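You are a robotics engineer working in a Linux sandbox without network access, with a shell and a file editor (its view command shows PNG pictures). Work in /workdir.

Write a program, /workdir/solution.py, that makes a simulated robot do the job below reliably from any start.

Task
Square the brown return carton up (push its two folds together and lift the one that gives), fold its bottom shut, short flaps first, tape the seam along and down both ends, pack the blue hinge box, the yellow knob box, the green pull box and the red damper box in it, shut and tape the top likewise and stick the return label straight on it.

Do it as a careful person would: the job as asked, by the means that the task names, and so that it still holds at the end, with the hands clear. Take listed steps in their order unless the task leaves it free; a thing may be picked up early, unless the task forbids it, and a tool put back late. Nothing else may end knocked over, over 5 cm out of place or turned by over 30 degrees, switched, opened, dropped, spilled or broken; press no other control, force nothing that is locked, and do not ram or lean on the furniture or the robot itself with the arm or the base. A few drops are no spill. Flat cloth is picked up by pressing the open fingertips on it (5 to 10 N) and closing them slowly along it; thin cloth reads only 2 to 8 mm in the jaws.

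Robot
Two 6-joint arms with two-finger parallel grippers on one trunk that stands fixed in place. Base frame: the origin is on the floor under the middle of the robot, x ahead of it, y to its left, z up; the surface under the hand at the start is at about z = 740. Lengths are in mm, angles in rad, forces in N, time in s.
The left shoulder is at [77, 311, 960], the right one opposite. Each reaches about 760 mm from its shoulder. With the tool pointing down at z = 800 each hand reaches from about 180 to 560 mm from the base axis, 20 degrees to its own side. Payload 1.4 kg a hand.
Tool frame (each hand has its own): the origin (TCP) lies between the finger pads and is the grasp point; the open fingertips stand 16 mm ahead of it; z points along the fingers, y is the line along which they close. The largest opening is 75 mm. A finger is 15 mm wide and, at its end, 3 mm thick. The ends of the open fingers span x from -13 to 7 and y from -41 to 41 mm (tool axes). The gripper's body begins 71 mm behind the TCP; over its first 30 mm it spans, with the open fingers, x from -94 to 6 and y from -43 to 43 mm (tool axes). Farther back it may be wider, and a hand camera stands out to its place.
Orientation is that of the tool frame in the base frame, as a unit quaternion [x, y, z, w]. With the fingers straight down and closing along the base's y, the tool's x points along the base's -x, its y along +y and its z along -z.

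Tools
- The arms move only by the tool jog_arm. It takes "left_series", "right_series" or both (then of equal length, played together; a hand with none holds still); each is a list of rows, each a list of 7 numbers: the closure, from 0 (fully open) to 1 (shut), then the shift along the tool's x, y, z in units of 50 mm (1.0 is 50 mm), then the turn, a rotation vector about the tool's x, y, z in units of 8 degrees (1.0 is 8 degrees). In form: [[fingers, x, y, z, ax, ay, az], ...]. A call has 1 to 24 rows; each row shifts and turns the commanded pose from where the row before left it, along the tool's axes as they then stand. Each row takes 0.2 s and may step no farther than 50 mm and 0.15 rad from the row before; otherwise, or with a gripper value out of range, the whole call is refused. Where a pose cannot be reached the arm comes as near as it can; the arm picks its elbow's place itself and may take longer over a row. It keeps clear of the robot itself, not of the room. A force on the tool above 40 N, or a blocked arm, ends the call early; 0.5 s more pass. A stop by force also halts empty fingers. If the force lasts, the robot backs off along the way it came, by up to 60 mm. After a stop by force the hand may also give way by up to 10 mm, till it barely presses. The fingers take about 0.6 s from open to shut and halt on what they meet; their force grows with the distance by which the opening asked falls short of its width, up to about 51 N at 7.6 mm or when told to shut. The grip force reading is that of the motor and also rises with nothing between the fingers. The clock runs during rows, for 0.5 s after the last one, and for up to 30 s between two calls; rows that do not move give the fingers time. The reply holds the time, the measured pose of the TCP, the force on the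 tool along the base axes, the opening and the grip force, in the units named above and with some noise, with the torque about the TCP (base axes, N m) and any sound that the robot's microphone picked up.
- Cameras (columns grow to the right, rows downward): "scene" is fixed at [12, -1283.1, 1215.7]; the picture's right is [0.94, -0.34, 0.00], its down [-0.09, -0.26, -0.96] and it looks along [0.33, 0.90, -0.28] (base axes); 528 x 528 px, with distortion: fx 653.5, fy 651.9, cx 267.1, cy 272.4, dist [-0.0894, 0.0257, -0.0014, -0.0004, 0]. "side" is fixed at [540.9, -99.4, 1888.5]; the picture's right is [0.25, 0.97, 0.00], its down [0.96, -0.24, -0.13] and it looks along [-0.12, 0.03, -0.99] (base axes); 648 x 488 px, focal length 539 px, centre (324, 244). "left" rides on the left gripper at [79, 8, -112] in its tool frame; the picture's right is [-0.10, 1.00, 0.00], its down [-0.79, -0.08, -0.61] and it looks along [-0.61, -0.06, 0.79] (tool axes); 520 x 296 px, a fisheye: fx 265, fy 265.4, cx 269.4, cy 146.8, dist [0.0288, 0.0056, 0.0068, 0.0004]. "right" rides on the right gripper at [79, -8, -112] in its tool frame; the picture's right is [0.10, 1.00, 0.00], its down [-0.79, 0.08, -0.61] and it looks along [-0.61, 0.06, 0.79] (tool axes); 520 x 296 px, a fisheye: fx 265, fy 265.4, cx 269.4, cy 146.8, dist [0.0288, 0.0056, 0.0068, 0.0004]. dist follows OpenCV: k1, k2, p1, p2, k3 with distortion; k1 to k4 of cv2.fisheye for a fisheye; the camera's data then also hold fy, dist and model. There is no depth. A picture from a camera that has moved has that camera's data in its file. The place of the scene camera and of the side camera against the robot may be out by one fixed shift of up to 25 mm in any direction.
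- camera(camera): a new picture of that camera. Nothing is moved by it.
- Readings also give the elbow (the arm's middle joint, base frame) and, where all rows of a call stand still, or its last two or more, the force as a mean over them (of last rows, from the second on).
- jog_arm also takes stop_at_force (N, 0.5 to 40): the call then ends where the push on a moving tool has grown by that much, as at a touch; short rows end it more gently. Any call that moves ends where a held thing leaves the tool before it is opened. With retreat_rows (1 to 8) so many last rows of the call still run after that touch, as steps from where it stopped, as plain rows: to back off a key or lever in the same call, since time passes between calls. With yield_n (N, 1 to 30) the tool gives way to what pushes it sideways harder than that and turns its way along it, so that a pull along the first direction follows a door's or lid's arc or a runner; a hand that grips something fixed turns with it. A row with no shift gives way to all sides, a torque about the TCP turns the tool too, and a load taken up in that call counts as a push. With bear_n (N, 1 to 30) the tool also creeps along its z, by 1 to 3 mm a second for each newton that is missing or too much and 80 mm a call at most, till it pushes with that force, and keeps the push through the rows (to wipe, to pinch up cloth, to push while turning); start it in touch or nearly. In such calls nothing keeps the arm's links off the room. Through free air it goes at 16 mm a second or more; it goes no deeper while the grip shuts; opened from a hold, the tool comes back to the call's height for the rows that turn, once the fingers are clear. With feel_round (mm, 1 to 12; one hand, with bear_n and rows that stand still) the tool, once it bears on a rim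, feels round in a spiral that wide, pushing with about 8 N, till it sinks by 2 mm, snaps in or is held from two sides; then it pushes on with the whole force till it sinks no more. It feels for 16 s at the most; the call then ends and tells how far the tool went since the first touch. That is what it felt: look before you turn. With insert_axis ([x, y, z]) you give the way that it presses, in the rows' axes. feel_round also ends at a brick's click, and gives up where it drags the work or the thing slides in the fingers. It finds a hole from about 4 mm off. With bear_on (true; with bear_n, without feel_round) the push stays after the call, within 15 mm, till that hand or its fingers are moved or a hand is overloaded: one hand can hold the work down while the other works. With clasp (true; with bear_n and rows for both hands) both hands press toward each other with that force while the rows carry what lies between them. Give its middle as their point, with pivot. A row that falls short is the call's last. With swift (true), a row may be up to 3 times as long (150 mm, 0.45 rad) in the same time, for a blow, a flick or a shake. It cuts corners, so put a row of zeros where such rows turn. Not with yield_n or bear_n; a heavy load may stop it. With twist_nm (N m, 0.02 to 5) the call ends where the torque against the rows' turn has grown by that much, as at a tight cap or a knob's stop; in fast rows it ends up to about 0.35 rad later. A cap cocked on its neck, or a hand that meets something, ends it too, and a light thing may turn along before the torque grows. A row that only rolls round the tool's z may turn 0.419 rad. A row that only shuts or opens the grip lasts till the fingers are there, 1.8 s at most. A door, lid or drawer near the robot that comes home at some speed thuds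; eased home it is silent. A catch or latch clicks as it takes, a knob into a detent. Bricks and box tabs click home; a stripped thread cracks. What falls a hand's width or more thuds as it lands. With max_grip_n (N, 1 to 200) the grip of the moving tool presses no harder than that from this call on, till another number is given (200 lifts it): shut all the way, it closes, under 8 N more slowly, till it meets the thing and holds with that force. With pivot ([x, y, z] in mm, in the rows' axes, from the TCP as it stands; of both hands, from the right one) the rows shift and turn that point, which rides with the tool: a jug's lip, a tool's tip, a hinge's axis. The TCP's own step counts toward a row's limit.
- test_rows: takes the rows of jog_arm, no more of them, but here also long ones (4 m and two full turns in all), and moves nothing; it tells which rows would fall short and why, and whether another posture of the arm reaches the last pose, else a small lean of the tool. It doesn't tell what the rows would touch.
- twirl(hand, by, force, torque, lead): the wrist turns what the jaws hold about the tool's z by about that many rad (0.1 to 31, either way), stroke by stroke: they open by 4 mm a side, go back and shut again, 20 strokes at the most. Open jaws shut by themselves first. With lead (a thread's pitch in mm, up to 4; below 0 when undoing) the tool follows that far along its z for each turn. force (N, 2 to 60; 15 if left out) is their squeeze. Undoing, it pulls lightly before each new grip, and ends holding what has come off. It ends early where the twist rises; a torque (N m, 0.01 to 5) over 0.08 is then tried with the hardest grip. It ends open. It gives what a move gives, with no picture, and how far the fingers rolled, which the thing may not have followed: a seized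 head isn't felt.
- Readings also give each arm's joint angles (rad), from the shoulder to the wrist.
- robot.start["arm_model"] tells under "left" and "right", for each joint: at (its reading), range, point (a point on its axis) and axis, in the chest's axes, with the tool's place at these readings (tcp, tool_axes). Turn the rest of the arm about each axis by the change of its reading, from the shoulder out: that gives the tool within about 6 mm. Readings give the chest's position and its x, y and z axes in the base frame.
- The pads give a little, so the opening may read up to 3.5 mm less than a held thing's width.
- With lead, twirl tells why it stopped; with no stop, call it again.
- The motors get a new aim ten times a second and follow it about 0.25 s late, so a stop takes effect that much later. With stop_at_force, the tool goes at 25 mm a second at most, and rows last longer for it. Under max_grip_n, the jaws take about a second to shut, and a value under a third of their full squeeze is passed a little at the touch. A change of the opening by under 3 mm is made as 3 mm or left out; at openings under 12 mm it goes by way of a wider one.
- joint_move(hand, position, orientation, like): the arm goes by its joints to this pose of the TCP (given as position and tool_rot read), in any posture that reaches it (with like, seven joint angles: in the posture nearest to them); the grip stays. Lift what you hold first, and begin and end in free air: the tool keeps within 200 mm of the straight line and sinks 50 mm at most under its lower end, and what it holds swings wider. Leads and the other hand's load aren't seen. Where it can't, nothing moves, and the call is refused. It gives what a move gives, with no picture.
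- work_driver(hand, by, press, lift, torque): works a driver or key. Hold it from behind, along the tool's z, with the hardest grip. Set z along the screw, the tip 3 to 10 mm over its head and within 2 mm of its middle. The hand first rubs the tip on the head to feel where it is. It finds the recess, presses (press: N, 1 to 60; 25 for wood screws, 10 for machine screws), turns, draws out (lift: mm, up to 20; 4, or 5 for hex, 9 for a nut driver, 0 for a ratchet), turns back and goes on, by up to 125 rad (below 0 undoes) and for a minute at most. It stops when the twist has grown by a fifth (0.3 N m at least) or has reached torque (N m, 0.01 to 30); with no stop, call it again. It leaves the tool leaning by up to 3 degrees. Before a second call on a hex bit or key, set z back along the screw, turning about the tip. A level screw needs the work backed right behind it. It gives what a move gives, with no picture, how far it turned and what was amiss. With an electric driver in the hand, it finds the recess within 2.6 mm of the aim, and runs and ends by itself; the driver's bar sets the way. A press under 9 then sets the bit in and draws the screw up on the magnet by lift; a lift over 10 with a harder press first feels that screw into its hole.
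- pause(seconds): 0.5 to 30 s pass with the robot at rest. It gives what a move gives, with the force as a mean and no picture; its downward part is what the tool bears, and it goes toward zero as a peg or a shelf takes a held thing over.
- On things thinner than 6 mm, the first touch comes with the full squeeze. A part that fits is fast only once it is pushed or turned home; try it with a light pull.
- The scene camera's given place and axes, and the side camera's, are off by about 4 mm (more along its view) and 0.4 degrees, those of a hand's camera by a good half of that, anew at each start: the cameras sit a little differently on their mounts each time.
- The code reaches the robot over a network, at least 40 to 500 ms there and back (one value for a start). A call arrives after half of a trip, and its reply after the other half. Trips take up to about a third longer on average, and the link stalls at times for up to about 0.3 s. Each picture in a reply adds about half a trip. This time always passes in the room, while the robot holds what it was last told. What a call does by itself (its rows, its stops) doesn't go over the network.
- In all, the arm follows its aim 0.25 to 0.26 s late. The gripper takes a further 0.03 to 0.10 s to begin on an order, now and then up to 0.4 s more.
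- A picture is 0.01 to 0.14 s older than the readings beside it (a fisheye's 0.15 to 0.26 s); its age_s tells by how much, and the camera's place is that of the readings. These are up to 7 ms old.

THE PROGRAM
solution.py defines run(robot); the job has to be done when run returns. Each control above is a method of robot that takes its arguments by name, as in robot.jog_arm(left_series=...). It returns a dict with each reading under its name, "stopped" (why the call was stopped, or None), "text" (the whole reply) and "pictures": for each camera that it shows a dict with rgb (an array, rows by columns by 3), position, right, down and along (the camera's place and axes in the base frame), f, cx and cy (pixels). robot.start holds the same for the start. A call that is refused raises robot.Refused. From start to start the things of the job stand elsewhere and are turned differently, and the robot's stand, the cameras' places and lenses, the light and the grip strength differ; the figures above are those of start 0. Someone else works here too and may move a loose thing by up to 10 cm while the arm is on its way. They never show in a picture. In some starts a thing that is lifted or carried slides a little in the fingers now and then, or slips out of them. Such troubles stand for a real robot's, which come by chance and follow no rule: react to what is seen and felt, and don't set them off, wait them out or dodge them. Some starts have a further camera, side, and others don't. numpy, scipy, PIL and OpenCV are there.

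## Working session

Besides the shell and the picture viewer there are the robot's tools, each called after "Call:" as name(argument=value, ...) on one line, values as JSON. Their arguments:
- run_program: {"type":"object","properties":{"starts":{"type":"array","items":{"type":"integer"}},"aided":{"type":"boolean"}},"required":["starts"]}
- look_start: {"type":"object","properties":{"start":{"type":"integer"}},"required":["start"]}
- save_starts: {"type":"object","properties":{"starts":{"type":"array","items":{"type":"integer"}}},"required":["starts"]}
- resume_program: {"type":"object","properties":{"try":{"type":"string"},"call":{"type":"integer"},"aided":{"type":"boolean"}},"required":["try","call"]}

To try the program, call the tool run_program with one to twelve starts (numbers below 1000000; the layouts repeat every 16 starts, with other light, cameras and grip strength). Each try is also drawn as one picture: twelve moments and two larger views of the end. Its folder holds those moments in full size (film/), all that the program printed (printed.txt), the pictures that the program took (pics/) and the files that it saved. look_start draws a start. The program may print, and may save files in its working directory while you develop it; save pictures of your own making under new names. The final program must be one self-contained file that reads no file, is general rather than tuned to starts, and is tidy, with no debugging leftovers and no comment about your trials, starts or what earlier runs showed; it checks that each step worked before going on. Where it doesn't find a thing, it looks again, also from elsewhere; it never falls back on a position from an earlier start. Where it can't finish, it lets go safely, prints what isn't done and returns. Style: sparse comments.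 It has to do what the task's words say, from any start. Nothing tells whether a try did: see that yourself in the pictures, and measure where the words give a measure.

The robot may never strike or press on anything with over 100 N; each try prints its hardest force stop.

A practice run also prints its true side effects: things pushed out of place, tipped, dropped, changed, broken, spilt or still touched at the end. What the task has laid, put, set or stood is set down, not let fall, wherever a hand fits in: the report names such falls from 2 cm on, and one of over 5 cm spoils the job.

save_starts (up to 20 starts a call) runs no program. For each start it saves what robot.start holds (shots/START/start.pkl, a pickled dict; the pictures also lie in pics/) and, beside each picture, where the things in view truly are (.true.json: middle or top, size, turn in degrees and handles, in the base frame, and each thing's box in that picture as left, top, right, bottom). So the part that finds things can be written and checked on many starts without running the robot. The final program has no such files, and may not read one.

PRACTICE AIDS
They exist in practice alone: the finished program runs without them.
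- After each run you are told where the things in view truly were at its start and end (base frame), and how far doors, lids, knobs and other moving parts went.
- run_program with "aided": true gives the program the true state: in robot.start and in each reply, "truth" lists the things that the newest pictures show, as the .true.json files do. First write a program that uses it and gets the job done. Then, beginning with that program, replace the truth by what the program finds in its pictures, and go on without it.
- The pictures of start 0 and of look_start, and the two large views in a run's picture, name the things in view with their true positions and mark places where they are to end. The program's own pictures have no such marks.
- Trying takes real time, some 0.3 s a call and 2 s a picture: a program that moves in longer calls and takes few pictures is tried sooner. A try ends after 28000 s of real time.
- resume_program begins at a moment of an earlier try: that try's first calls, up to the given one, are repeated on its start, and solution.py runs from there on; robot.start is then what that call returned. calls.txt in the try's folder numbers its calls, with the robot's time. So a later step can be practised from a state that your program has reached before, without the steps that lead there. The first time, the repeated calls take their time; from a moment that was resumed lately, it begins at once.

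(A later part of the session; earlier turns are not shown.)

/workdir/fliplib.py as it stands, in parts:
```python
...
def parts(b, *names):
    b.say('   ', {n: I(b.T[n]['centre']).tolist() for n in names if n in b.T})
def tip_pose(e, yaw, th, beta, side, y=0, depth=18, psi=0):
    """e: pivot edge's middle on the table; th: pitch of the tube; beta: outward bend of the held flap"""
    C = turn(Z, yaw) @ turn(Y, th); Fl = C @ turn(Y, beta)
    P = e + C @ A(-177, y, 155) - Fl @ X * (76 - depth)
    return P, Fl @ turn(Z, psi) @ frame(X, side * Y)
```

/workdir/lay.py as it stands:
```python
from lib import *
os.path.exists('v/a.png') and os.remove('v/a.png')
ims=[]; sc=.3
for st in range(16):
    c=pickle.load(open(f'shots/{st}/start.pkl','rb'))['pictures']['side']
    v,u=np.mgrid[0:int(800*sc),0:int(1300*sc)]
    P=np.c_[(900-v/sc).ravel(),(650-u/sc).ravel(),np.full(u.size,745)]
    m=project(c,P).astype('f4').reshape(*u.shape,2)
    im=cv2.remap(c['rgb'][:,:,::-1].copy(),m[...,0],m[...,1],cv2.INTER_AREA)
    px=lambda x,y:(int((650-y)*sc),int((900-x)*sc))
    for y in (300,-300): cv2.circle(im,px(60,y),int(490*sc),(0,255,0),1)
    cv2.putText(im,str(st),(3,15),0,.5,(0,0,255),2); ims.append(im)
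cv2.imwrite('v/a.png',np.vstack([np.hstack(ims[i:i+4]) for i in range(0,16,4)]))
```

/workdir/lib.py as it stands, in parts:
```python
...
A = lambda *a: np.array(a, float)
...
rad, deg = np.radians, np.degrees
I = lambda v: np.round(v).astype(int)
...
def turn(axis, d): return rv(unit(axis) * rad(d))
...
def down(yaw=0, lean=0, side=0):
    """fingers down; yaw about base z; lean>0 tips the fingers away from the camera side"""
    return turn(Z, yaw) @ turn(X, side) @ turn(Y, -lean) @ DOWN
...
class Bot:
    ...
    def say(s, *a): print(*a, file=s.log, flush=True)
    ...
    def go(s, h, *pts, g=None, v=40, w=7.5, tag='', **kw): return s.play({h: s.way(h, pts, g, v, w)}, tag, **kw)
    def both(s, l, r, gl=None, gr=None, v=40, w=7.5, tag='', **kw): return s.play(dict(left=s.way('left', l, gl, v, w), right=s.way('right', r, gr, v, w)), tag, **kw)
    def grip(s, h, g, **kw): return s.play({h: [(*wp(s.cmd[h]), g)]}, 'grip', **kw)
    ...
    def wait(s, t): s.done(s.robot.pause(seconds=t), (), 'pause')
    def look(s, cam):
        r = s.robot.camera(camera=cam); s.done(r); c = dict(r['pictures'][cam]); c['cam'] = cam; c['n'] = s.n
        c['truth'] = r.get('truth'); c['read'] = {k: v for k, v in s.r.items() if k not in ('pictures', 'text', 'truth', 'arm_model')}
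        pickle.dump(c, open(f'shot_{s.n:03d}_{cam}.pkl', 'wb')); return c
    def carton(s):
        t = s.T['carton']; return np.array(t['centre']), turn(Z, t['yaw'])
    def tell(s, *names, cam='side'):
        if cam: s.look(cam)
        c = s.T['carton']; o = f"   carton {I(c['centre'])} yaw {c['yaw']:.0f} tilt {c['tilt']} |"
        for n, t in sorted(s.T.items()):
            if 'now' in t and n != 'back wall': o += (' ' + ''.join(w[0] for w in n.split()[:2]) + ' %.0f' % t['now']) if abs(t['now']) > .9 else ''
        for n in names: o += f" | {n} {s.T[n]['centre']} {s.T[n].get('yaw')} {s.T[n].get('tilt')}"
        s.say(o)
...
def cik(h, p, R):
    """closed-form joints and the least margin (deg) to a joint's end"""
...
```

```bash
cd /workdir && cat lib.py && cat fliplib.py && cat solution.py && cat ll
```

```text
import numpy as np, cv2, pickle, os, json
from scipy.spatial.transform import Rotation as Rot
np.set_printoptions(precision=1, suppress=True, linewidth=160)
A = lambda *a: np.array(a, float)
X, Y, Z = np.eye(3)
rad, deg = np.radians, np.degrees
I = lambda v: np.round(v).astype(int)
def unit(v): return np.asarray(v, float) / np.linalg.norm(v)
def rv(v): return Rot.from_rotvec(v).as_matrix()
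def turn(axis, d): return rv(unit(axis) * rad(d))
def logr(R): return Rot.from_matrix(R).as_rotvec()
DOWN = np.diag([-1., 1, -1])
def down(yaw=0, lean=0, side=0):
    """fingers down; yaw about base z; lean>0 tips the fingers away from the camera side"""
    return turn(Z, yaw) @ turn(X, side) @ turn(Y, -lean) @ DOWN
def frame(z, x):
    z = unit(z); x = unit(x - z * (z @ x)); return np.c_[x, np.cross(z, x), z]
W0 = np.zeros(6)
J = [0, 1, 3, 4, 5, 6]
class Kin:
    def __init__(s, m, chest):
        s.at = np.array(m['at'])[J]; s.rng = np.array(m['range'])[J]
        s.pt = np.array(m['point'])[J] + chest; s.ax = np.array([unit(a) for a in np.array(m['axis'])[J]])
        s.p0 = np.array(m['tcp']) + chest; s.R0 = Rot.from_matrix(np.array(m['tool_axes']).T).as_matrix()
    def chain(s, q):
        R, t, pts, axs = np.eye(3), np.zeros(3), [], []
        Rs = Rot.from_rotvec(s.ax * (np.asarray(q) - s.at)[:, None]).as_matrix()
        for i in range(6):
            pts.append(R @ s.pt[i] + t); axs.append(R @ s.ax[i])
            t = t + R @ (s.pt[i] - Rs[i] @ s.pt[i]); R = R @ Rs[i]
        return R @ s.p0 + t, R @ s.R0, np.array(pts), np.array(axs)
    def fk(s, q): return s.chain(q)[:2]
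    dq = np.zeros(6); load = None
    def flex(s, q):
        p, R, pts, ax = s.chain(q)
        com = np.array([(pts[1] + pts[2]) / 2, (pts[2] + pts[3]) / 2, pts[4], p + R @ A(-45, 0, -100)])
        m = A(1.4, 1, .5, .9) * (A(1, 2, 3, 5) >= np.arange(6)[:, None])
        G = (np.cross(m @ com - m.sum(1)[:, None] * pts, -9.81e-3 * Z) * ax).sum(1)
        if s.load: G = G + (np.cross(p + R @ s.load[1] - pts, -1e-3 * s.load[0] * Z) * ax).sum(1)
        return rad(A(0, .04, .04, .35, .5, 0)) * G
    def shift(s, p, R, q, sign, w=W0):
        a, B, pts, ax = s.chain(q); tau = np.cross(ax, a - pts) @ w[:3] / 1000 + ax @ w[3:]
        qc = q + sign * (s.dq + s.flex(q)) + tau / STIFF; c, D = s.fk(qc)
        return p + c - a, D @ B.T @ R
    def ik(s, p, R, q=None, n=60):
        q = (s.at if q is None else np.array(q)).copy()
        for _ in range(n):
            a, B, pts, axs = s.chain(q)
            e = np.r_[p - a, 200 * logr(R @ B.T)]
            if np.abs(e).max() < .05: break
            Jm = np.r_[np.cross(axs, a - pts).T, 200 * axs.T]
            d = np.linalg.solve(Jm.T @ Jm + 100 * np.eye(6), Jm.T @ e)
            q = np.clip(q + d * min(1, .4 / np.abs(d).max()), s.rng[:, 0], s.rng[:, 1])
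        return q, np.linalg.norm(e)
STIFF = A(80, 80, 80, 10, 10, 10); FRIC = rad(A(.25, .45, .52, .45, .45, .43))
def wp(b):
    return (np.array(b[0], float), b[1], W0 if len(b) < 3 else np.r_[b[2], 0, 0, 0][:6])
def project(c, P):
    P = np.atleast_2d(P); d = (P - c['position']) @ np.array([c['right'], c['down'], c['along']]).T
    if c.get('model') == 'fisheye':
        r = np.hypot(d[:, 0], d[:, 1]) + 1e-9; t = np.arctan2(r, d[:, 2]); k = c['dist']
        u = d[:, :2] * (t * (1 + k[0]*t**2 + k[1]*t**4 + k[2]*t**6 + k[3]*t**8) / r)[:, None]
    else:
        u = d[:, :2] / d[:, 2:]
        if 'dist' in c:
            k = c['dist']; r2 = (u**2).sum(1); x, y = u.T; g = 1 + k[0]*r2 + k[1]*r2**2 + k[4]*r2**3
            u = np.c_[x*g + 2*k[2]*x*y + k[3]*(r2 + 2*x*x), y*g + k[2]*(r2 + 2*y*y) + 2*k[3]*x*y]
    return u * [c['f'], c.get('fy', c['f'])] + [c['cx'], c['cy']]
CAL = {1: [-1.85,.2,.3,1.2,-.15,1.46, 1.5,-.08,.3,-4,-1.3,-1.6], 12: [1.1,.14,.6,.95,1.82,-.4, .1,-.1,1.1,1.2,1.3,-4.8]}
class Bot:
    def __init__(s, robot, state=None, cal=None):
        s.off = A(11, 0, 0) * (cal == 12); s.robot = robot; s.r = robot.start; s.n = 0; s.log = open('log.txt', 'a'); s.shots = []
        if state:
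            st = [x for x in pickle.load(open(f'/workdir/runs/{state[0]}/state.pkl', 'rb')) if x['n'] <= state[1]]
            s.hist = st; st = st[-1]; s.raw = st['raw']; s.cmd, s.g, s.n, s.s0 = st['cmd'], st['g'], state[1], pickle.load(open(f'/workdir/runs/{state[0]}/s0.pkl', 'rb'))
        else:
            s.s0 = robot.start; s.hist = []
            s.g = dict(left=0., right=0.)
        pickle.dump(s.s0, open('s0.pkl', 'wb'))
        s.kin = {h: Kin(s.s0['arm_model'][h], np.array(s.s0['chest position'])) for h in s.g}
        if cal: s.kin['left'].dq, s.kin['right'].dq = rad(CAL[cal]).reshape(2, 6)
        if state:
            for h in s.g: s.kin[h].load = st.get('load', {}).get(h)
        if not state: s.cmd = {h: s.pose(h) for h in s.g}; s.raw = {h: s.read(h) for h in s.g}
        s.qd = {h: s.kin[h].ik(*s.cmd[h][:2], s.q(h))[0] for h in s.g}; s.back = dict(s.hist[-1].get('back', {h: np.zeros(6) for h in s.g})) if state else {h: np.zeros(6) for h in s.g}
        s.T = dict(s.hist[-1].get('T', {})) if state else {}; s.truth(s.r)
        if 'clock' not in s.r: raise ValueError('resume from a move')
    def truth(s, r):
        for t in r.get('truth', []):
            t = dict(t)
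            for k in ('centre', 'top', 'pivot', 'handles'):
                if k in t: t[k] = (np.array(t[k]) - s.off).round(1).tolist()
            s.T[t['name'].replace('brown return ', '').replace('carton ', '')] = t
    def say(s, *a): print(*a, file=s.log, flush=True)
    def pose(s, h):
        k = s.kin[h]; p, R = s.read(h); return k.shift(p, R, k.ik(p, R, s.q(h), 3)[0], 1)
    def read(s, h): return np.array(s.r[h + '_position']), Rot.from_quat(s.r[h + '_tool_rot']).as_matrix()
    def q(s, h): return np.array(s.r[h + '_joint angles'])[J]
    def done(s, r, hands=(), tag=''):
        s.n += 1; s.truth(r)
        if 'clock' in r: s.r = r
        for h in hands:
            p, R = s.pose(h)
            s.say(s.n, tag, h[0], I(p), 'lag', I(p - s.cmd[h][0]), I(deg(logr(R @ s.cmd[h][1].T))), 'F', I(r[h + '_wrist_force']), 'o', round(r[h + '_opening']), r['stopped'] or '', r.get('sound', ''))
        STD = [h + '_' + k for h in ('left', 'right') for k in ('position', 'tool_rot', 'wrist_force', 'torque', 'opening', 'gripper_force', 'joint angles', 'elbow')] + ['stopped', 'clock', 'chest position', 'chest axes', 'text', 'pictures', 'truth', 'sound']
        extra = [f'{k[:28]}: {str(v)[:150]}' for k, v in r.items() if k not in STD and 'allow a turn' not in k and 'taken' not in k and 'mean force' not in k]
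        if extra: s.say('   ', extra)
        s.hist.append(dict(n=s.n, cmd=dict(s.cmd), raw=dict(s.raw), g=dict(s.g), T=dict(s.T), back=dict(s.back), load={h: s.kin[h].load for h in s.g}, q={h: s.q(h) for h in s.g})); pickle.dump(s.hist, open('state.pkl', 'wb'))
    def motor(s, h, p, R, w):
        k = s.kin[h]; q = k.ik(p, R, s.qd[h])[0]
        lim = np.maximum(1, np.abs(s.back[h]) - np.abs(q - s.qd[h]) / rad(3)); s.back[h] = np.clip(s.back[h] + (q - s.qd[h]) / rad(.25), -lim, lim); s.qd[h] = q
        a, B, pts, ax = k.chain(q); tau = np.cross(ax, a - pts) @ w[:3] / 1000 + ax @ w[3:]
        if k.load: tau = tau + np.cross(ax, a + B @ k.load[1] - pts)[:, 2] * k.load[0] / 1000
        return k.fk(np.clip(q - k.dq - k.flex(q) + tau / STIFF + FRIC * s.back[h], *k.rng.T))
    def play(s, paths, tag='', **kw):
        steps = []; last = dict(s.raw)
        for i in range(max(len(p) for p in paths.values())):
            aim = {h: P[min(i, len(P) - 1)] for h, P in paths.items()}; to = {h: s.motor(h, *a[:3]) for h, a in aim.items()}
            n = int(max(max(np.linalg.norm(to[h][0] - last[h][0]) / 49, np.linalg.norm(logr(to[h][1] @ last[h][1].T)) / .148) for h in to)) + 1
            seg = {h: s.line(last[h], to[h], aim[h][3], n=n) for h in to}; last.update(to)
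            steps += [{h: seg[h][j] for h in to} for j in range(n)]
        for h in aim: s.cmd[h] = aim[h][:3]
        for a in range(0, len(steps), 24):
            args = {h + '_series': [] for h in paths}
            for st in steps[a:a + 24]:
                for h, (p, R, _, g) in st.items():
                    p0, R0 = s.raw[h]; s.raw[h] = (p, R); s.g[h] = g
                    args[h + '_series'].append([float(g), *(R0.T @ (p - p0) / 50).tolist(), *(deg(logr(R0.T @ R)) / 8).tolist()])
            r = s.robot.jog_arm(**args, **kw)
            short = any('out of reach' in k for k in r)
            if short and not r['stopped']:
                s.r = r
                for h in paths:
                    if any(k.startswith(h) and 'out of reach' in k for k in r): s.raw[h] = s.read(h); s.back[h] = np.zeros(6)
            if r['stopped']:
                s.r = r
                for h in paths: s.cmd[h] = s.pose(h); s.raw[h] = s.read(h); s.qd[h] = s.qt(h)
            s.done(r, paths if r['stopped'] or a + 24 >= len(steps) else (), tag)
            if r['stopped']: break
        return r
    def qt(s, h): q = s.q(h); return q + s.kin[h].dq + s.kin[h].flex(q)
    def settle(s, *hands, n=2, tol=1):
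        for _ in range(n):
            hs = [h for h in hands if np.linalg.norm(s.pose(h)[0] - s.cmd[h][0]) > tol]
            if not hs: break
            for h in hs:
                e = s.qd[h] - s.qt(h); s.back[h] = np.where(np.abs(e) < rad(.08), s.back[h], np.where(e * s.back[h] > 0, s.back[h] + e / FRIC, np.sign(e) * .8))
            keep = {h: s.back[h].copy() for h in hs}
            P = {}
            for h in hs: P[h] = [(*wp(s.cmd[h]), s.g[h])]
            s.play(P, 'settle')
    def line(s, a, b, g, v=40, w=7.5, n=None):
        a, b = wp(a), wp(b); dr = logr(b[1] @ a[1].T)
        n = n or int(max(1, np.ceil(np.linalg.norm(b[0] - a[0]) / v), np.ceil(deg(np.linalg.norm(dr)) / w), np.ceil(np.linalg.norm(b[2][:3] - a[2][:3]) / 2)))
        return [(a[0] + (b[0] - a[0]) * t, rv(dr * t) @ a[1], a[2] + (b[2] - a[2]) * t, g) for t in np.arange(1, n + 1) / n]
    def way(s, h, pts, g=None, v=40, w=7.5):
        a = s.cmd[h]; out = []; g = s.g[h] if g is None else g
        for b in pts:
            if not isinstance(b, tuple): b = (b, a[1])
            b = wp(b); out += s.line(a, b, g, v, w); a = b
        q = s.q(h)
        for p, R, *_ in out:
            q, e = s.kin[h].ik(p, R, q)
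            if e > 1: s.say('   UNREACHABLE', h, p, round(e, 1), np.round(q * 100)); break
        return out
    def go(s, h, *pts, g=None, v=40, w=7.5, tag='', **kw): return s.play({h: s.way(h, pts, g, v, w)}, tag, **kw)
    def both(s, l, r, gl=None, gr=None, v=40, w=7.5, tag='', **kw): return s.play(dict(left=s.way('left', l, gl, v, w), right=s.way('right', r, gr, v, w)), tag, **kw)
    def grip(s, h, g, **kw): return s.play({h: [(*wp(s.cmd[h]), g)]}, 'grip', **kw)
    def jump(s, h, p, R, **kw):
        s.cmd[h] = (np.array(p, float), R); p, R = s.raw[h] = s.motor(h, p, R, W0)
        r = s.robot.joint_move(hand=h, position=list(map(float, p)), orientation=Rot.from_matrix(R).as_quat().tolist(), **kw)
        s.done(r, [h], 'jump'); return r
    def wait(s, t): s.done(s.robot.pause(seconds=t), (), 'pause')
    def look(s, cam):
        r = s.robot.camera(camera=cam); s.done(r); c = dict(r['pictures'][cam]); c['cam'] = cam; c['n'] = s.n
        c['truth'] = r.get('truth'); c['read'] = {k: v for k, v in s.r.items() if k not in ('pictures', 'text', 'truth', 'arm_model')}
        pickle.dump(c, open(f'shot_{s.n:03d}_{cam}.pkl', 'wb')); return c
    def carton(s):
        t = s.T['carton']; return np.array(t['centre']), turn(Z, t['yaw'])
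    def tell(s, *names, cam='side'):
        if cam: s.look(cam)
        c = s.T['carton']; o = f"   carton {I(c['centre'])} yaw {c['yaw']:.0f} tilt {c['tilt']} |"
        for n, t in sorted(s.T.items()):
            if 'now' in t and n != 'back wall': o += (' ' + ''.join(w[0] for w in n.split()[:2]) + ' %.0f' % t['now']) if abs(t['now']) > .9 else ''
        for n in names: o += f" | {n} {s.T[n]['centre']} {s.T[n].get('yaw')} {s.T[n].get('tilt')}"
        s.say(o)
def view(h, eye, target, up=Z, off=0):
    """tool pose that puts the hand camera at eye, looking at target; off>0 moves the target away from the fingers"""
    s = 1 if h == 'left' else -1
    a = unit(A(-.61, -.06 * s, .79)); d = A(-.79, -.08 * s, -.61); C = frame(a, d) @ turn(Y, -off)
    R = frame(np.asarray(target, float) - eye, up) @ C.T
    return eye - R @ A(79, 8 * s, -112), R
RNG = rad(A([-148, 173], [-88, 118], [2, 175], [-88, 88], [2, 178], [-118, 118]))
def cik(h, p, R):
    """closed-form joints and the least margin (deg) to a joint's end"""
    W = p + R @ A(-44, 0, -166.3) - A(60, 300 if h == 'left' else -300, 960)
    q0 = np.arctan2(W[1], W[0]); L = turn(Z, -deg(q0)) @ R; z = L[:, 2]
    pitch = np.arctan2(-z[2], z[0]); side = np.arcsin(np.clip(z[1], -1, 1))
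    r, u = np.hypot(*W[:2]) - 20 - 74.1 * np.cos(pitch), W[2] + 74.1 * np.sin(pitch); d = np.hypot(r, u)
    c = (d * d + 264**2 - 252.2**2) / (2 * d * 264); e = (264**2 + 252.2**2 - d * d) / (2 * 264 * 252.2)
    q1 = np.pi / 2 - np.arctan2(u, r) - np.arccos(np.clip(c, -1, 1)); q2 = np.pi - np.arccos(np.clip(e, -1, 1)) + rad(13.76)
    q3 = (pitch - (q1 + q2 - np.pi / 2) + np.pi) % (2 * np.pi) - np.pi
    M = (rv(Y * pitch) @ rv(Z * side) @ A([0, 0, 1], [0, 1, 0], [-1, 0, 0])).T @ L
    q = A(q0, q1, q2, q3, np.pi / 2 - side, np.arctan2(M[1, 0], M[0, 0]))
    return q, min(deg(np.minimum(q - RNG[:, 0], RNG[:, 1] - q)).min(), (516.2 - d) / 2)
from lib import *
def clamp(h, c, C, at, F=0, gap=0, kap=38, phi=23):
    """C: columns forward, left, up at the start of the flip; at=(forward, up) offset of the contact"""
    s = 1 if h == 'left' else -1; n = -s * Y; f = turn(Y, phi) @ X
    R = C @ frame(np.cos(rad(kap)) * n + np.sin(rad(kap)) * f, -f)
    P = c + C @ A(at[0], s * (113.5 + gap), at[1]); r = R @ A(6, 0, 16); w = F * C @ n
    return (P - r, R, np.r_[w, np.cross(r, w) / 1000])
def flip(b, c, C, at, c1, yaw1, h0, h1, F=8, n=12, cuts=(0,99)):
    P = {h: [] for h in b.g}; y0 = deg(np.arctan2(C[1, 0], C[0, 0]))
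    for t in np.linspace(0, 1, n + 1):
        a = rad(90 * t); q = c + (c1 - c) * t; q[2] = 755 + h0 * np.cos(a) + h1 * np.sin(a)
        for h in P: P[h].append(clamp(h, q, turn(Z, y0 + (yaw1 - y0) * t) @ turn(Y, 90 * t), at, F))
    for h in P: P[h].append(clamp(h, A(*c1[:2], 740 + h1), turn(Z, yaw1) @ turn(Y, 90), at, F))
    for i,j in zip(cuts,cuts[1:]):
        b.both(P['left'][i:j], P['right'][i:j], v=12, w=5); b.tell(); b.look('scene')
def parts(b, *names):
    b.say('   ', {n: I(b.T[n]['centre']).tolist() for n in names if n in b.T})
def tip_pose(e, yaw, th, beta, side, y=0, depth=18, psi=0):
    """e: pivot edge's middle on the table; th: pitch of the tube; beta: outward bend of the held flap"""
    C = turn(Z, yaw) @ turn(Y, th); Fl = C @ turn(Y, beta)
    P = e + C @ A(-177, y, 155) - Fl @ X * (76 - depth)
    return P, Fl @ turn(Z, psi) @ frame(X, side * Y)
import sys; sys.path.insert(0,'/workdir')
from fliplib import *
def run(robot):
    b=Bot(robot,('033_start12',43),cal=12); b.tell()
    c,C=b.carton(); c[2]=740; yaw=b.T['carton']['yaw']+90
    e0=c+turn(Z,yaw)@X*127; e1=A(420-78,20,740)
    def st(): b.tell(); parts(b,'left wall','right wall','back wall'); b.look('scene')
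    at=lambda t,beta,dz=0,depth=25:tip_pose(e0+(e1-e0)*t+dz*Z,yaw*(1-t),90*t,beta,-1,-10,depth,25)
    p,R=at(0,22); 
    b.both([(A(330,380,950),down(0,20))],[b.cmd['right'][0]+A(-40,-30,30),(p-R@A(0,0,55),R)],gl=0,gr=.3)
    b.go('right',(p,R),v=10); b.grip('right',1); st()
    for T in ((.1,.2,.3),(.4,.5,.6),(.7,.8,.9,1)):
        b.go('right',*[at(t,22-37*t) for t in T],v=10,w=4); st()
    b.grip('right',.5); st()
    p,R=b.cmd['right'][:2]; b.go('right',(p-R@A(0,0,50),R),v=10); st()
#!/bin/bash
cat $(ls -d /workdir/runs/$1* | tail -1)/log.txt | sed 's/  */ /g; s/\[ /[/g'
```

View /workdir/start0/pics/000_scene.png

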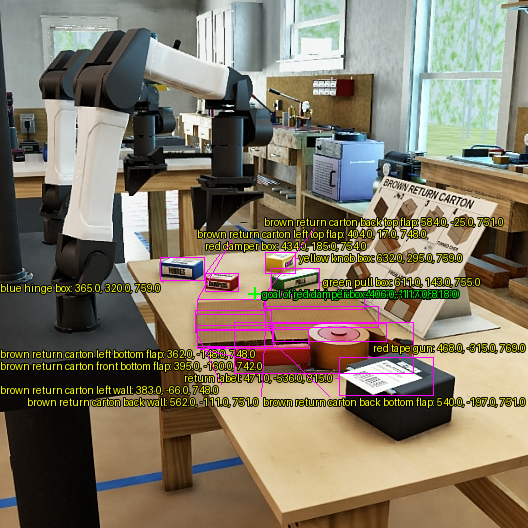

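```bash
cd /workdir && cat exp_square.py exp_over.py gunlib.py && ./ll | tail -30 && python3 lay.py | head -40; cat shots/12/pics/*side.true.json 2>/dev/null | head -c 5000
```

```text
import sys; sys.path.insert(0,'/workdir')
from lib import *
def run(robot):
    b=Bot(robot,('015_start12',2),cal=12); b.tell()
    c,C=b.carton(); c[2]=740; yaw=b.T['carton']['yaw']
    W=lambda x,y,z:c+C@A(x,y,z)
    tip=lambda p,R,F=(0,0,0):(p-R@A(0,-3,15),R,C@A(*F))
    one=lambda p,R,F=(0,0,0):(p-R@A(0,-39,16),R,C@A(*F))
    RL=down(yaw,0,25)
    b.go('left',tip(W(75,-140,60),RL),tip(W(75,-140,5),RL),g=1); b.go('left',tip(W(75,-110,5),RL),tip(W(75,-120,5),RL),v=8); b.tell()
    c,C=b.carton(); c[2]=740; yaw=b.T['carton']['yaw']; RL=down(yaw,0,35)
    b.go('left',tip(W(0,-139,11),RL)); b.go('left',tip(W(0,-139,0),RL,(0,0,-2)),v=3)
    h=lambda:(b.pose('left')[0]+b.pose('left')[1]@A(0,-3,15))[2]-740
    z0=h(); b.say('z0',z0)
    b.go('left',tip(W(0,-139,z0+8),RL),tip(W(0,-136,z0+5),RL),v=3); b.say(h()-z0)
    b.go('left',tip(W(0,-119,z0+4.5),RL),v=3); b.say(h()-z0); b.tell(); b.look('left')
    b.go('left',tip(W(0,-119,z0+3),RL,(0,0,-8)),v=3); b.say(h()-z0); b.tell(); b.look('left')
    c,C=b.carton(); c[2]=740; yaw=b.T['carton']['yaw']
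    RR=down(yaw+90,0,42); y=-105
    b.go('right',one(W(280,y,50),RR),g=0); b.go('right',one(W(275,y,10),RR)); b.go('right',one(W(275,y,0),RR,(0,0,-1)),v=4)
    b.go('right',one(W(252,y,0),RR,(-1,0,-1)),v=4); b.tell()
    def arc(t):
        a=rad(t); r=150-10-12*min(1,t/50); return one(W(110+r*np.cos(a)+3*np.sin(a),y,r*np.sin(a)),RR,(-1.,0,2*np.cos(a)))
    t0=0
    for t in (15,30,50,70,90,105):
        b.go('right',*[arc(u) for u in np.linspace(t0,t,5)[1:]],v=8); b.tell(); t0=t
    b.go('right',one(W(110,y,128),RR),one(W(130,y,135),RR),v=8); b.tell(); b.wait(3); b.tell()
import sys; sys.path.insert(0,'/workdir')
from fliplib import *
def run(robot):
    b=Bot(robot,('024_start12',31),cal=12); b.tell()
    c,C=b.carton(); c[2]=740; yaw=b.T['carton']['yaw']
    W=lambda x,y,z:c+C@A(x,y,z)
    one=lambda p,R,F=(0,0,0):(p-R@A(0,-39,16),R,C@A(*F))
    RR=down(yaw+90,0,42); y=-105
    def arc(t,o=3,f=0,y=y):
        a=rad(t); r=128; return one(W(110+r*np.cos(a)+o*np.sin(a),y,r*np.sin(a)-o*np.cos(a)),RR,(-f*np.sin(a),0,f*np.cos(a)))
    p,R,w=b.cmd['left']; t=p+R@A(6,-3,15); R=turn(C@Y,-25)@R
    b.go('left',(t-R@A(6,-3,15),R,w),w=4); b.tell()
    b.go('right',*[arc(u,f=3) for u in np.linspace(105,135,6)],v=15); b.tell(); b.wait(20); b.tell()
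    b.go('right',*[arc(u,o=8) for u in np.linspace(135,60,10)],one(W(230,y,130),RR),v=15); b.tell(); b.wait(5); b.tell()
    b.go('left',(t-R@A(6,-3,15),R),(t-R@A(6,-3,15)+5*Z,R),(p-25*C@Y+20*Z,R),(p-25*C@Y+C@A(-140,0,100),R),v=15); b.tell()
    K=turn(Z,yaw+90); m=W(0,0,78)+C@X*25; at=(0,37)
    b.both([clamp('left',m+60*Z,K,at,gap=40),clamp('left',m,K,at,gap=30)],[clamp('right',m+40*Z,K,at,gap=40),clamp('right',m,K,at,gap=35)],gl=.45,gr=.45); b.tell()
    b.both([clamp('left',m,K,at),clamp('left',m,K,at,6)],[clamp('right',m,K,at),clamp('right',m,K,at,6)],v=8); b.tell(); b.look('scene')
    flip(b,m,K,at,A(430,20,0),0,78,127); b.tell(); b.look('scene')
    m=A(430,20,867); K=turn(Y,90)
    b.both([clamp('left',m,K,at),clamp('left',m,K,at,gap=40)],[clamp('right',m,K,at),clamp('right',m,K,at,gap=40)],v=10); b.tell(); b.look('scene')
    parts(b,'carton','back wall','left wall','right wall')
from lib import *
ROLL=A(141,-50,0)
class Gun:
    def __init__(s,gx=-78,lam=15): s.p=A(gx,-17,-7); s.R=down(0,lam); s.load=(5.2,s.R.T@(A(-6,-10,0)-s.p))
    def lying(s,c,yaw): G=turn(Z,yaw); return (c+G@s.p,G@s.R)
    def at(s,P,az,al,F=(0,0,0)):
        """roller centre at P; nose points to azimuth az, al degrees down"""
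        G=turn(Z,az)@turn(Y,al)@turn(X,90); r=G@(ROLL-s.p); F=A(*F)
        return (P-r,G@s.R,np.r_[F,np.cross(r,F)/1000])
    def roller(s,p,R): G=R@s.R.T; return p+G@(ROLL-s.p)
 carton [446 134 742] yaw -95 tilt 0 | lb 1 lw 92 rb 2 rw 92
45 l [329 380 949] lag [-1 0 -1] [0 0 0] F [-1 0 0] o 75 
45 r [300 112 935] lag [0 -1 3] [0 0 0] F [0 0 0] o 53 
46 r [349 131 915] lag [1 -2 1] [0 0 0] F [-1 -1 1] o 53 
47 grip r [351 134 922] lag [3 1 8] [0 -1 0] F [0 -1 1] o 3 
 carton [461 134 745] yaw -92 tilt 4 | bb -14 lb 1 lw 90 rb 2 rw 90
 {'left wall': [470, 246, 822], 'right wall': [463, 23, 822], 'back wall': [472, 134, 898]}
50 r [378 87 990] lag [2 -3 0] [-1 -1 0] F [0 0 -1] o 3 
 carton [417 126 793] yaw -91 tilt 26 | bb -9 lb 1 lw 77 rb 2 rw 77
 {'left wall': [452, 220, 862], 'right wall': [448, -3, 859], 'back wall': [482, 91, 928]}
53 r [429 51 1022] lag [4 -1 6] [0 -1 0] F [-1 -2 -2] o 3 
 carton [407 112 831] yaw -90 tilt 45 | bb -6 lb 1 lw 71 rb 2 rw 71
 {'left wall': [458, 197, 886], 'right wall': [459, -26, 877], 'back wall': [510, 60, 932]}
56 r [505 1 1003] lag [22 -9 37] [0 -8 -1] F [-3 -4 4] o 3 
 carton [448 111 859] yaw -90 tilt 70 | bb 5 lb 1 lw 46 rb -1 rw 46
 {'left wall': [502, 170, 881], 'right wall': [500, -53, 872], 'back wall': [554, 6, 894]}
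59 grip r [491 6 975] lag [7 -4 8] [0 -1 0] F [0 -1 1] o 38 
 carton [421 117 839] yaw -90 tilt 52 | lb 1 lw 67 rb -1 rw 67
 {'left wall': [478, 199, 883], 'right wall': [475, -25, 882], 'back wall': [533, 57, 926]}
62 r [472 -13 1005] lag [0 -2 -5] [0 1 0] F [0 0 -1] o 38 
 carton [416 116 837] yaw -90 tilt 50 | lb 1 lw 69 rb -1 rw 69
 {'left wall': [472, 200, 883], 'right wall': [471, -23, 882], 'back wall': [526, 61, 928]}
{"time_s": 0.0, "things": [{"name": "brown return carton", "centre": [430.0, 133.0, 742.0], "size": [220.0, 101.0, 4.0], "yaw": -94.0, "tilt": 0, "foot_top_z": [740.0, 743.0]}, {"name": "blue hinge box", "centre": [457.0, 318.0, 759.0], "size": [100.0, 55.0, 38.0], "yaw": 5.0, "tilt": 0, "foot_top_z": [740.0, 778.0], "box": [144, 192, 185, 248]}, {"name": "brown return carton inside", "top": [386.0, 137.0, 818.0], "size": [208.0, 138.0], "yaw": -94.0}, {"name": "yellow knob box", "centre": [555.0, 435.0, 759.0], "size": [75.0, 50.0, 38.0], "yaw": 135.0, "tilt": 0, "foot_top_z": [740.0, 778.0], "box": [110, 139, 150, 181]}, {"name": "green pull box", "centre": [685.0, 58.0, 755.0], "size": [125.0, 40.0, 30.0], "yaw": -119.0, "tilt": 0, "foot_top_z": [740.0, 770.0], "box": [291, 124, 347, 182]}, {"name": "red damper box", "centre": [673.0, 280.0, 754.0], "size": [70.0, 45.0, 28.0], "yaw": -76.0, "tilt": 0, "foot_top_z": [740.0, 768.0], "box": [197, 116, 234, 142]}, {"name": "return label", "centre": [547.0, -405.0, 815.0], "size": [76.0, 114.0, 0.0], "yaw": -90.0, "tilt": 0, "foot_top_z": [814.0, 816.0], "box": [506, 242, 559, 311]}, {"name": "brown return carton back bottom flap", "centre": [330.0, -9.0, 751.0], "handles": [[297.0, -43.0, 751.0]], "moves": "turns", "axis": [-0.08, -1.0, 0.0], "pivot": [368.0, -12.0, 751.0], "now": 0.0, "shut_open": [90.0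, 0.0], "box": [243, 290, 349, 342]}, {"name": "brown return carton back wall", "centre": [418.0, -16.0, 751.0], "moves": "turns", "axis": [-1.0, 0.08, 0.0], "pivot": [410.0, -126.0, 749.0], "now": 178.0, "shut_open": [90.0, 0.0], "box": [256, 242, 377, 325]}, {"name": "brown return carton left bottom flap", "centre": [348.0, 175.0, 748.0], "handles": [[317.0, 153.0, 749.0]], "moves": "turns", "axis": [-0.08, -1.0, 0.03], "pivot": [386.0, 172.0, 748.0], "now": 0.0, "shut_open": [90.0, 0.0], "box": [175, 262, 255, 323]}, {"name": "brown return carton left wall", "centre": [433.0, 168.0, 748.0], "moves": "turns", "axis": [-1.0, 0.08, 0.0], "pivot": [427.0, 93.0, 749.0], "now": 2.0, "shut_open": [90.0, 0.0], "box": [188, 219, 274, 288]}, {"name": "brown return carton front bottom flap", "centre": [341.0, 140.0, 742.0], "handles": [[315.0, 178.0, 742.0]], "moves": "turns", "axis": [0.08, 1.0, 0.0], "pivot": [380.0, 137.0, 742.0], "now": 0.0, "shut_open": [90.0, 0.0], "box": [175, 290, 257, 326]}, {"name": "brown return carton back top flap", "centre": [507.0, -23.0, 751.0], "handles": [[537.0, -25.0, 751.0]], "moves": "turns", "axis": [0.08, 1.0, 0.0], "pivot": [469.0, -20.0, 751.0], "now": 0.0, "shut_open": [90.0, 0.0], "box": [277, 209, 388, 281]}, {"name": "brown return carton left top flap", "centre": [517.0, 162.0, 748.0], "handles": [[547.0, 159.0, 748.0]], "moves": "turns", "axis": [0.08, 1.0, -0.03], "pivot": [479.0, 165.0, 748.0], "now": 0.0, "shut_open": [90.0, 0.0], "box": [208, 186, 287, 244]}, {"name": "brown return carton front top flap", "centre": [519.0, 126.0, 742.0], "handles": [[548.0, 124.0, 742.0]], "moves": "turns", "axis": [-0.08, -1.0, 0.0], "pivot": [480.0, 129.0, 742.0], "now": 0.0, "shut_open": [90.0, 0.0], "box": [223, 185, 290, 243]}, {"name": "red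 tape gun", "centre": [545.0, -205.0, 769.0], "size": [307.0, 125.0, 58.0], "yaw": 24.0, "tilt": 0, "foot_top_z": [740.0, 798.0], "handles": [[467.0, -259.0, 769.0]], "box": [390, 170, 453, 327]}]}
```

```bash
cd /workdir && cat > t.py <<'E'
from fliplib import *
e0=A(446+127,134,740); e1=A(400-78,0,740)
for psi in (10,25,40):
  for y in (-10,):
    print('psi',psi)
    for (e,th,be) in [(e0,0,22),(e0+A(-60,0,0),25,15),(e0+A(-130,0,0),45,10),(e0+A(-170,0,25),55,15),(e1+A(20,0,25),60,15),(e1,65,10),(e1,80,0),(e1,90,0),(e1,90,-8)]:
        p,R=tip_pose(e,0,th,be,-1,y,25,psi); q,m=cik('right',p,R); print(I(p),th,be,I(deg(q)),round(m))
E
python3 t.py
```

```text
psi 10
[349 124 914] 0 22 [ 74  40  97  -5 146 -50] 32
[379 124 988] 25 15 [ 67  38  68  38 129 -41] 29
[ 398  124 1017] 45 10 [ 61  59  14  79 114 -38] 0
[ 411  124 1047] 55 15 [ 56  57  14  90 101 -37] -31
[ 375  -10 1045] 60 15 [ 48  29  53  80  94 -44] 8
[ 374  -10 1015] 65 10 [ 48  27  64  72  94 -44] 16
[435 -10 991] 80 0 [ 41  44  40  81  89 -49] 7
[477 -10 968] 90 0 [ 36  63  14  98  82 -53] -17
[470 -10 968] 90 -8 [ 38  61  14  93  87 -52] -5
psi 25
[349 124 914] 0 22 [ 71  33 113 -29 132 -62] 46
[379 124 988] 25 15 [ 64  26  90  15 116 -50] 56
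[ 398  124 1017] 45 10 [ 59  33  64  43 103 -44] 25
[ 411  124 1047] 55 15 [ 53  54  14  80  90 -41] -7
[ 375  -10 1045] 60 15 [ 44  17  73  62  82 -48] 26
[ 374  -10 1015] 65 10 [ 44  15  82  55  82 -48] 33
[435 -10 991] 80 0 [ 37  31  64  62  76 -52] 25
[477 -10 968] 90 0 [ 32  61  14  91  69 -56] -3
[470 -10 968] 90 -8 [ 34  40  54  65  74 -55] 15
psi 40
[349 124 914] 0 22 [ 68  29 125 -46 114 -68] 42
[379 124 988] 25 15 [ 60  18 105  -3 101 -55] 63
[ 398  124 1017] 45 10 [ 55  22  84  22  89 -48] 48
[ 411  124 1047] 55 15 [ 50  34  54  50  78 -43] 16
[ 375  -10 1045] 60 15 [ 38   8  89  47  68 -50] 41
[ 374  -10 1015] 65 10 [ 38   7  96  40  68 -50] 48
[435 -10 991] 80 0 [ 32  22  81  46  62 -54] 42
[477 -10 968] 90 0 [ 27  41  55  63  55 -56] 17
[470 -10 968] 90 -8 [ 29  31  72  48  59 -56] 33
```

```bash
cd /workdir && cat > solution.py <<'E'
import sys; sys.path.insert(0,'/workdir')
from fliplib import *
def run(robot):
    b=Bot(robot,('033_start12',43),cal=12); b.tell()
    c,C=b.carton(); c[2]=740; yaw=b.T['carton']['yaw']+90
    e0=c+turn(Z,yaw)@X*127; e1=A(400-78,-20,740)
    def st(): b.tell(); parts(b,'left wall','right wall','back wall'); b.look('scene')
    at=lambda e,th,beta,yaw=0,depth=28:tip_pose(e,yaw,th,beta,-1,0,depth,35)
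    p,R=at(e0,0,15,yaw)
    b.both([(A(300,420,950),down(0,10))],[b.cmd['right'][0]+A(-40,-30,30),(p-R@A(0,0,55),R)],gl=0,gr=.3)
    b.go('right',(p,R),v=10); b.grip('right',1); st()
    b.go('right',at(e0-40*X,20,8,yaw),at(e0-110*X,42,5,yaw),v=12,w=5); st()
    b.go('right',at(e0+A(-170,0,30),55,5),v=12,w=5); st()
    b.go('right',at(e1+A(10,0,30),65,5),v=12,w=5); st()
    b.go('right',at(e1+10*Z,75,0),at(e1+5*Z,85,0),v=10,w=4); st()
    b.go('right',at(e1,90,0),v=10,w=4); st()
    b.grip('right',.5); st()
    p,R=b.cmd['right'][:2]; b.go('right',(p-R@A(0,0,55),R),v=10); st()
E
```

```text
(no output)
```

Call:
resume_program(try="033_start12", call=43, aided=true)

```text
start 12: the program ran to its end; ended at 121 s after 27 calls; force stops 0; side effects: none; picture: runs/040_start12/film.png
truly, at the start (base frame, mm): brown return carton middle [430.0, 133.0, 742.0], turned -94.0 degrees; blue hinge box middle [457.0, 318.0, 759.0], turned 5.0 degrees; brown return carton inside top [386.0, 137.0, 818.0], turned -94.0 degrees; yellow knob box middle [555.0, 435.0, 759.0], turned 135.0 degrees; green pull box middle [685.0, 58.0, 755.0], turned -119.0 degrees; red damper box middle [673.0, 280.0, 754.0], turned -76.0 degrees; return label middle [547.0, -405.0, 815.0], turned -90.0 degrees; brown return carton back bottom flap middle [330.0, -9.0, 751.0], turned to 0.0 degrees (shut 90.0, open 0.0); brown return carton back wall middle [418.0, -16.0, 751.0], turned to 178.0 degrees (shut 90.0, open 0.0); brown return carton left bottom flap middle [348.0, 175.0, 748.0], turned to 0.0 degrees (shut 90.0, open 0.0); brown return carton left wall middle [433.0, 168.0, 748.0], turned to 2.0 degrees (shut 90.0, open 0.0); brown return carton front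 bottom flap middle [341.0, 140.0, 742.0], turned to 0.0 degrees (shut 90.0, open 0.0); brown return carton back top flap middle [507.0, -23.0, 751.0], turned to 0.0 degrees (shut 90.0, open 0.0); brown return carton left top flap middle [517.0, 162.0, 748.0], turned to 0.0 degrees (shut 90.0, open 0.0); brown return carton front top flap middle [519.0, 126.0, 742.0], turned to 0.0 degrees (shut 90.0, open 0.0); red tape gun middle [545.0, -205.0, 769.0], turned 24.0 degrees
truly, at the end (base frame, mm): brown return carton middle [338.0, -18.0, 866.0], turned -90.0 degrees; blue hinge box middle [458.0, 318.0, 759.0], turned 4.0 degrees; brown return carton inside top [415.0, -17.0, 911.0], turned -90.0 degrees; yellow knob box middle [555.0, 435.0, 759.0], turned 135.0 degrees; green pull box middle [685.0, 58.0, 755.0], turned -119.0 degrees; red damper box middle [673.0, 280.0, 754.0], turned -76.0 degrees; return label middle [547.0, -405.0, 815.0], turned -90.0 degrees; brown return carton back bottom flap middle [491.0, -17.0, 955.0], turned to 0.7 degrees (shut 90.0, open 0.0); brown return carton right bottom flap middle [416.0, -128.0, 951.0], turned to 1.4 degrees (shut 90.0, open 0.0); brown return carton back wall middle [492.0, -17.0, 866.0], turned to 90.2 degrees (shut 90.0, open 0.0); brown return carton front bottom flap middle [338.0, -18.0, 955.0], turned to -0.0 degrees (shut 90.0, open 0.0); brown return carton left bottom flap middle [414.0, 94.0, 951.0], turned to 1.0 degrees (shut 90.0, open 0.0); brown return carton right wall middle [416.0, -129.0, 866.0], turned to 89.8 degrees (shut 90.0, open 0.0); brown return carton left wall middle [414.0, 95.0, 866.0], turned to 89.8 degrees (shut 90.0, open 0.0); brown return carton back top flap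 middle [492.0, -17.0, 778.0], turned to 0.2 degrees (shut 90.0, open 0.0); brown return carton right top flap middle [416.0, -129.0, 782.0], turned to -0.0 degrees (shut 90.0, open 0.0)
truly, parts that move: brown return carton back bottom flap turns from 90 (shut) to 0 (open) degrees: 0 at the start, -8.9 to 0.7 on the way, 0.7 at the end; brown return carton back wall turns from 90 (shut) to 0 (open) degrees: 178 at the start, 87.5 to 178 on the way, 90.2 at the end; brown return carton left bottom flap turns from 90 (shut) to 0 (open) degrees: 0 at the start, 0 to 1 on the way, 1 at the end; brown return carton left wall turns from 90 (shut) to 0 (open) degrees: 2 at the start, 2 to 92.5 on the way, 89.8 at the end; brown return carton front bottom flap turns from 90 (shut) to 0 (open) degrees: 0 at the start, 0 to 0 on the way, -0 at the end; brown return carton back top flap turns from 90 (shut) to 0 (open) degrees: 0 at the start, 0 to 0.2 on the way, 0.2 at the end; brown return carton left top flap turns from 90 (shut) to 0 (open) degrees: 0 at the start, 0 to 0 on the way, 0 at the end; brown return carton front top flap turns from 90 (shut) to 0 (open) degrees: 0 at the start, 0 to 0 on the way, 0 at the end
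```

```bash
cd /workdir && ./ll; cat crop.py; python3 crop.py L 4 1.2 0 100 330 400 '*scene*'
```

```text
 carton [446 134 742] yaw -95 tilt 0 | lb 1 lw 92 rb 2 rw 92
45 l [299 420 949] lag [-1 0 -1] [0 0 0] F [-1 0 0] o 75 
45 r [304 113 921] lag [0 -2 2] [0 0 0] F [0 0 1] o 53 
46 r [351 141 910] lag [1 -1 3] [0 0 0] F [-1 -2 1] o 53 
47 grip r [352 142 911] lag [2 0 4] [0 -1 0] F [0 -1 1] o 3 
 carton [441 136 746] yaw -95 tilt 4 | bb -9 lb 1 lw 92 rb 2 rw 92
 {'left wall': [456, 250, 823], 'right wall': [437, 27, 823], 'back wall': [452, 141, 899]}
50 r [401 126 1008] lag [-1 -2 -1] [0 1 0] F [-2 -2 -1] o 3 
 carton [360 138 830] yaw -95 tilt 45 | bb -1 lb 1 lw 89 rb 2 rw 89
 {'left wall': [424, 245, 884], 'right wall': [405, 22, 884], 'back wall': [468, 128, 938]}
53 r [402 119 1040] lag [-2 -4 -5] [-1 1 0] F [-2 -3 -3] o 3 
 carton [319 124 875] yaw -90 tilt 58 | bb -1 lb 1 lw 89 rb 2 rw 89
 {'left wall': [384, 236, 913], 'right wall': [384, 13, 917], 'back wall': [449, 124, 956]}
56 r [381 -22 1035] lag [0 -2 -6] [-1 1 0] F [1 2 0] o 3 
 carton [271 -18 885] yaw -90 tilt 69 | bb -1 lb 1 lw 89 rb 2 rw 89
 {'left wall': [342, 94, 911], 'right wall': [343, -129, 916], 'back wall': [414, -18, 941]}
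59 r [457 -23 984] lag [0 -3 1] [0 0 0] F [-2 -1 -1] o 3 
 carton [313 -17 867] yaw -90 tilt 83 | lb 1 lw 89 rb 2 rw 89
 {'left wall': [389, 95, 875], 'right wall': [391, -129, 878], 'back wall': [466, -17, 886]}
62 r [480 -22 969] lag [3 -2 4] [0 -1 0] F [-4 -2 -1] o 3 
 carton [326 -17 867] yaw -90 tilt 89 | lb 1 lw 90 rb 2 rw 90
 {'left wall': [402, 95, 868], 'right wall': [403, -128, 869], 'back wall': [479, -16, 870]}
65 grip r [481 -22 969] lag [4 -2 4] [0 -1 0] F [-2 -1 -1] o 38 
 carton [327 -18 866] yaw -90 tilt 90 | lb 1 lw 90 rb 1 rw 90
 {'left wall': [403, 95, 866], 'right wall': [405, -129, 866], 'back wall': [481, -17, 866]}
68 r [477 -54 1013] lag [0 -2 3] [0 -1 0] F [-2 0 -2] o 38 
 carton [327 -18 866] yaw -90 tilt 90 | lb 1 lw 90 rb 1 rw 90
 {'left wall': [403, 95, 866], 'right wall': [405, -129, 866], 'back wall': [481, -17, 866]}
import sys,glob,cv2,pickle,os,numpy as np
# crop.py run cols scale x0 y0 x1 y1 patterns
os.path.exists("/workdir/v/a.png") and os.remove("/workdir/v/a.png")
run=sorted(glob.glob('/workdir/runs/'+sys.argv[1].replace('L','')+'*'))[-1]; cols=int(sys.argv[2]); sc=float(sys.argv[3]); x0,y0,x1,y1=map(int,sys.argv[4:8])
ims=[]
for p in sys.argv[8:]:
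  for f in sorted(glob.glob(f'{run}/shot_*{p}*.pkl')):
    im=pickle.load(open(f,'rb'))['rgb'][y0:y1,x0:x1,::-1]; im=(255*(im/255)**.65).astype('u1')
    im=cv2.resize(im,None,fx=sc,fy=sc,interpolation=cv2.INTER_CUBIC); cv2.putText(im,f.split('shot_')[1][:5],(3,15),0,.5,(0,255,0),1); ims.append(im)
while len(ims)%cols: ims.append(ims[0]*0)
cv2.imwrite('/workdir/v/a.png',np.vstack([np.hstack(ims[i:i+cols]) for i in range(0,len(ims),cols)]))
```

View /workdir/v/a.png

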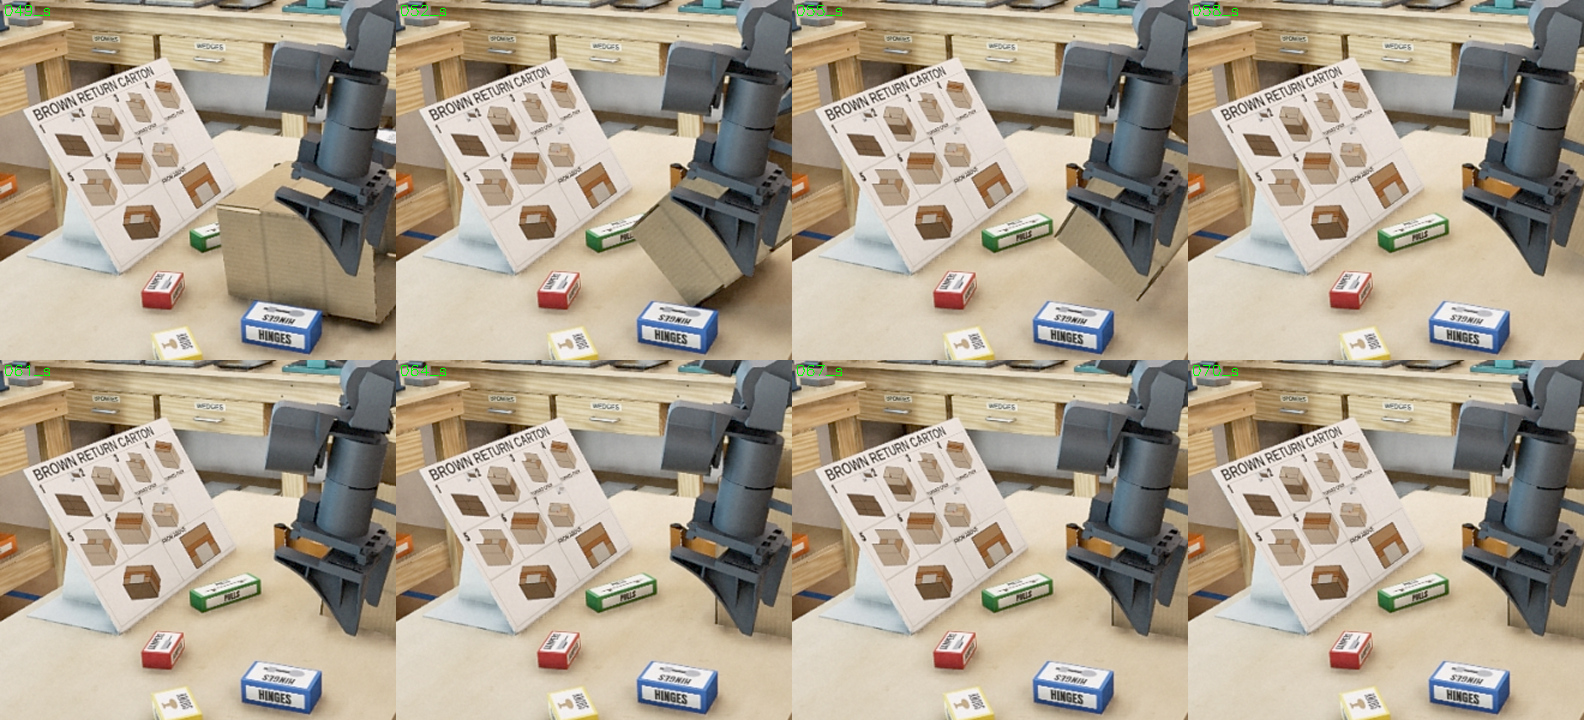

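```bash
cd /workdir && cp solution.py exp_stand.py && cat > flaplib.py <<'E'
from lib import *
def box(b):
    f,k=A(*b.T['carton']['centre']),A(*b.T['back wall']['centre']); m=(f+k)/2
    yaw=(b.T['carton']['yaw']+180)%180-90
    return A(m[0],m[1],m[2]+50.5),yaw
def short(m,yaw,h,t,r=58,o=0,f=0,lean=35):
    s=1 if h=='left' else -1; C=turn(Z,yaw); a=rad(t)
    u=A(0,-s*np.sin(a),np.cos(a)); n=A(0,s*np.cos(a),np.sin(a))
    R=down(yaw-s*90,lean); P=m+C@(A(0,s*110,-3.5)+r*u+(3.5+o)*n)
    return (P-R@A(0,0,15),R,-f*C@n)
E
cat > solution.py <<'E'
import sys; sys.path.insert(0,'/workdir')
from flaplib import *
def run(robot):
    b=Bot(robot,('040_start12',68),cal=12); b.tell()
    m,yaw=box(b); b.say(m,yaw)
    S=lambda h,T,**k:[short(m,yaw,h,t,**k) for t in T]
    p=b.cmd['right'][0]
    b.both(S('left',[0],o=40),[(A(440,-200,1030),short(m,yaw,'right',0)[1])]+S('right',[0],o=40),gl=1,gr=1)
    def sweep(T,**k): b.both(S('left',T,**k),S('right',T,**k),v=12); b.tell()
    sweep([0],o=8); sweep([0,10,20]); sweep([30,45]); sweep([60,75,90]); b.look('scene')
    sweep([70,50,30],o=8); b.wait(5); b.tell()
    sweep([50,70,90,105,120]); sweep([135],f=2); b.look('scene')
    sweep([110,90,70,50],o=8); b.wait(5); b.tell()
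    sweep([70,90,105,120,135],f=2); b.wait(20); b.tell()
    sweep([110,90,70,50],o=8); b.wait(10); b.tell(); b.look('scene')
E
python3 - <<'E'
import sys; sys.path.insert(0,'/workdir')
from flaplib import *
for h in ('left','right'):
  for t in (0,45,90,135):
    p,R,_=short(A(404,-17,917),0,h,t); q,m=cik(h,p,R); print(h,t,I(deg(q)),round(m))
E
```

```text
left 0 [-22  17  85  63 122  64] 25
left 45 [-27  20  85  57 121  58] 31
left 90 [-30  23  90  47 120  55] 41
left 135 [-28  24  99  39 120  57] 49
right 0 [ 16  16  87  66  57 -70] 22
right 45 [ 23  18  88  59  58 -63] 29
right 90 [ 25  20  94  49  59 -60] 39
right 135 [ 23  22 102  41  58 -62] 47
```

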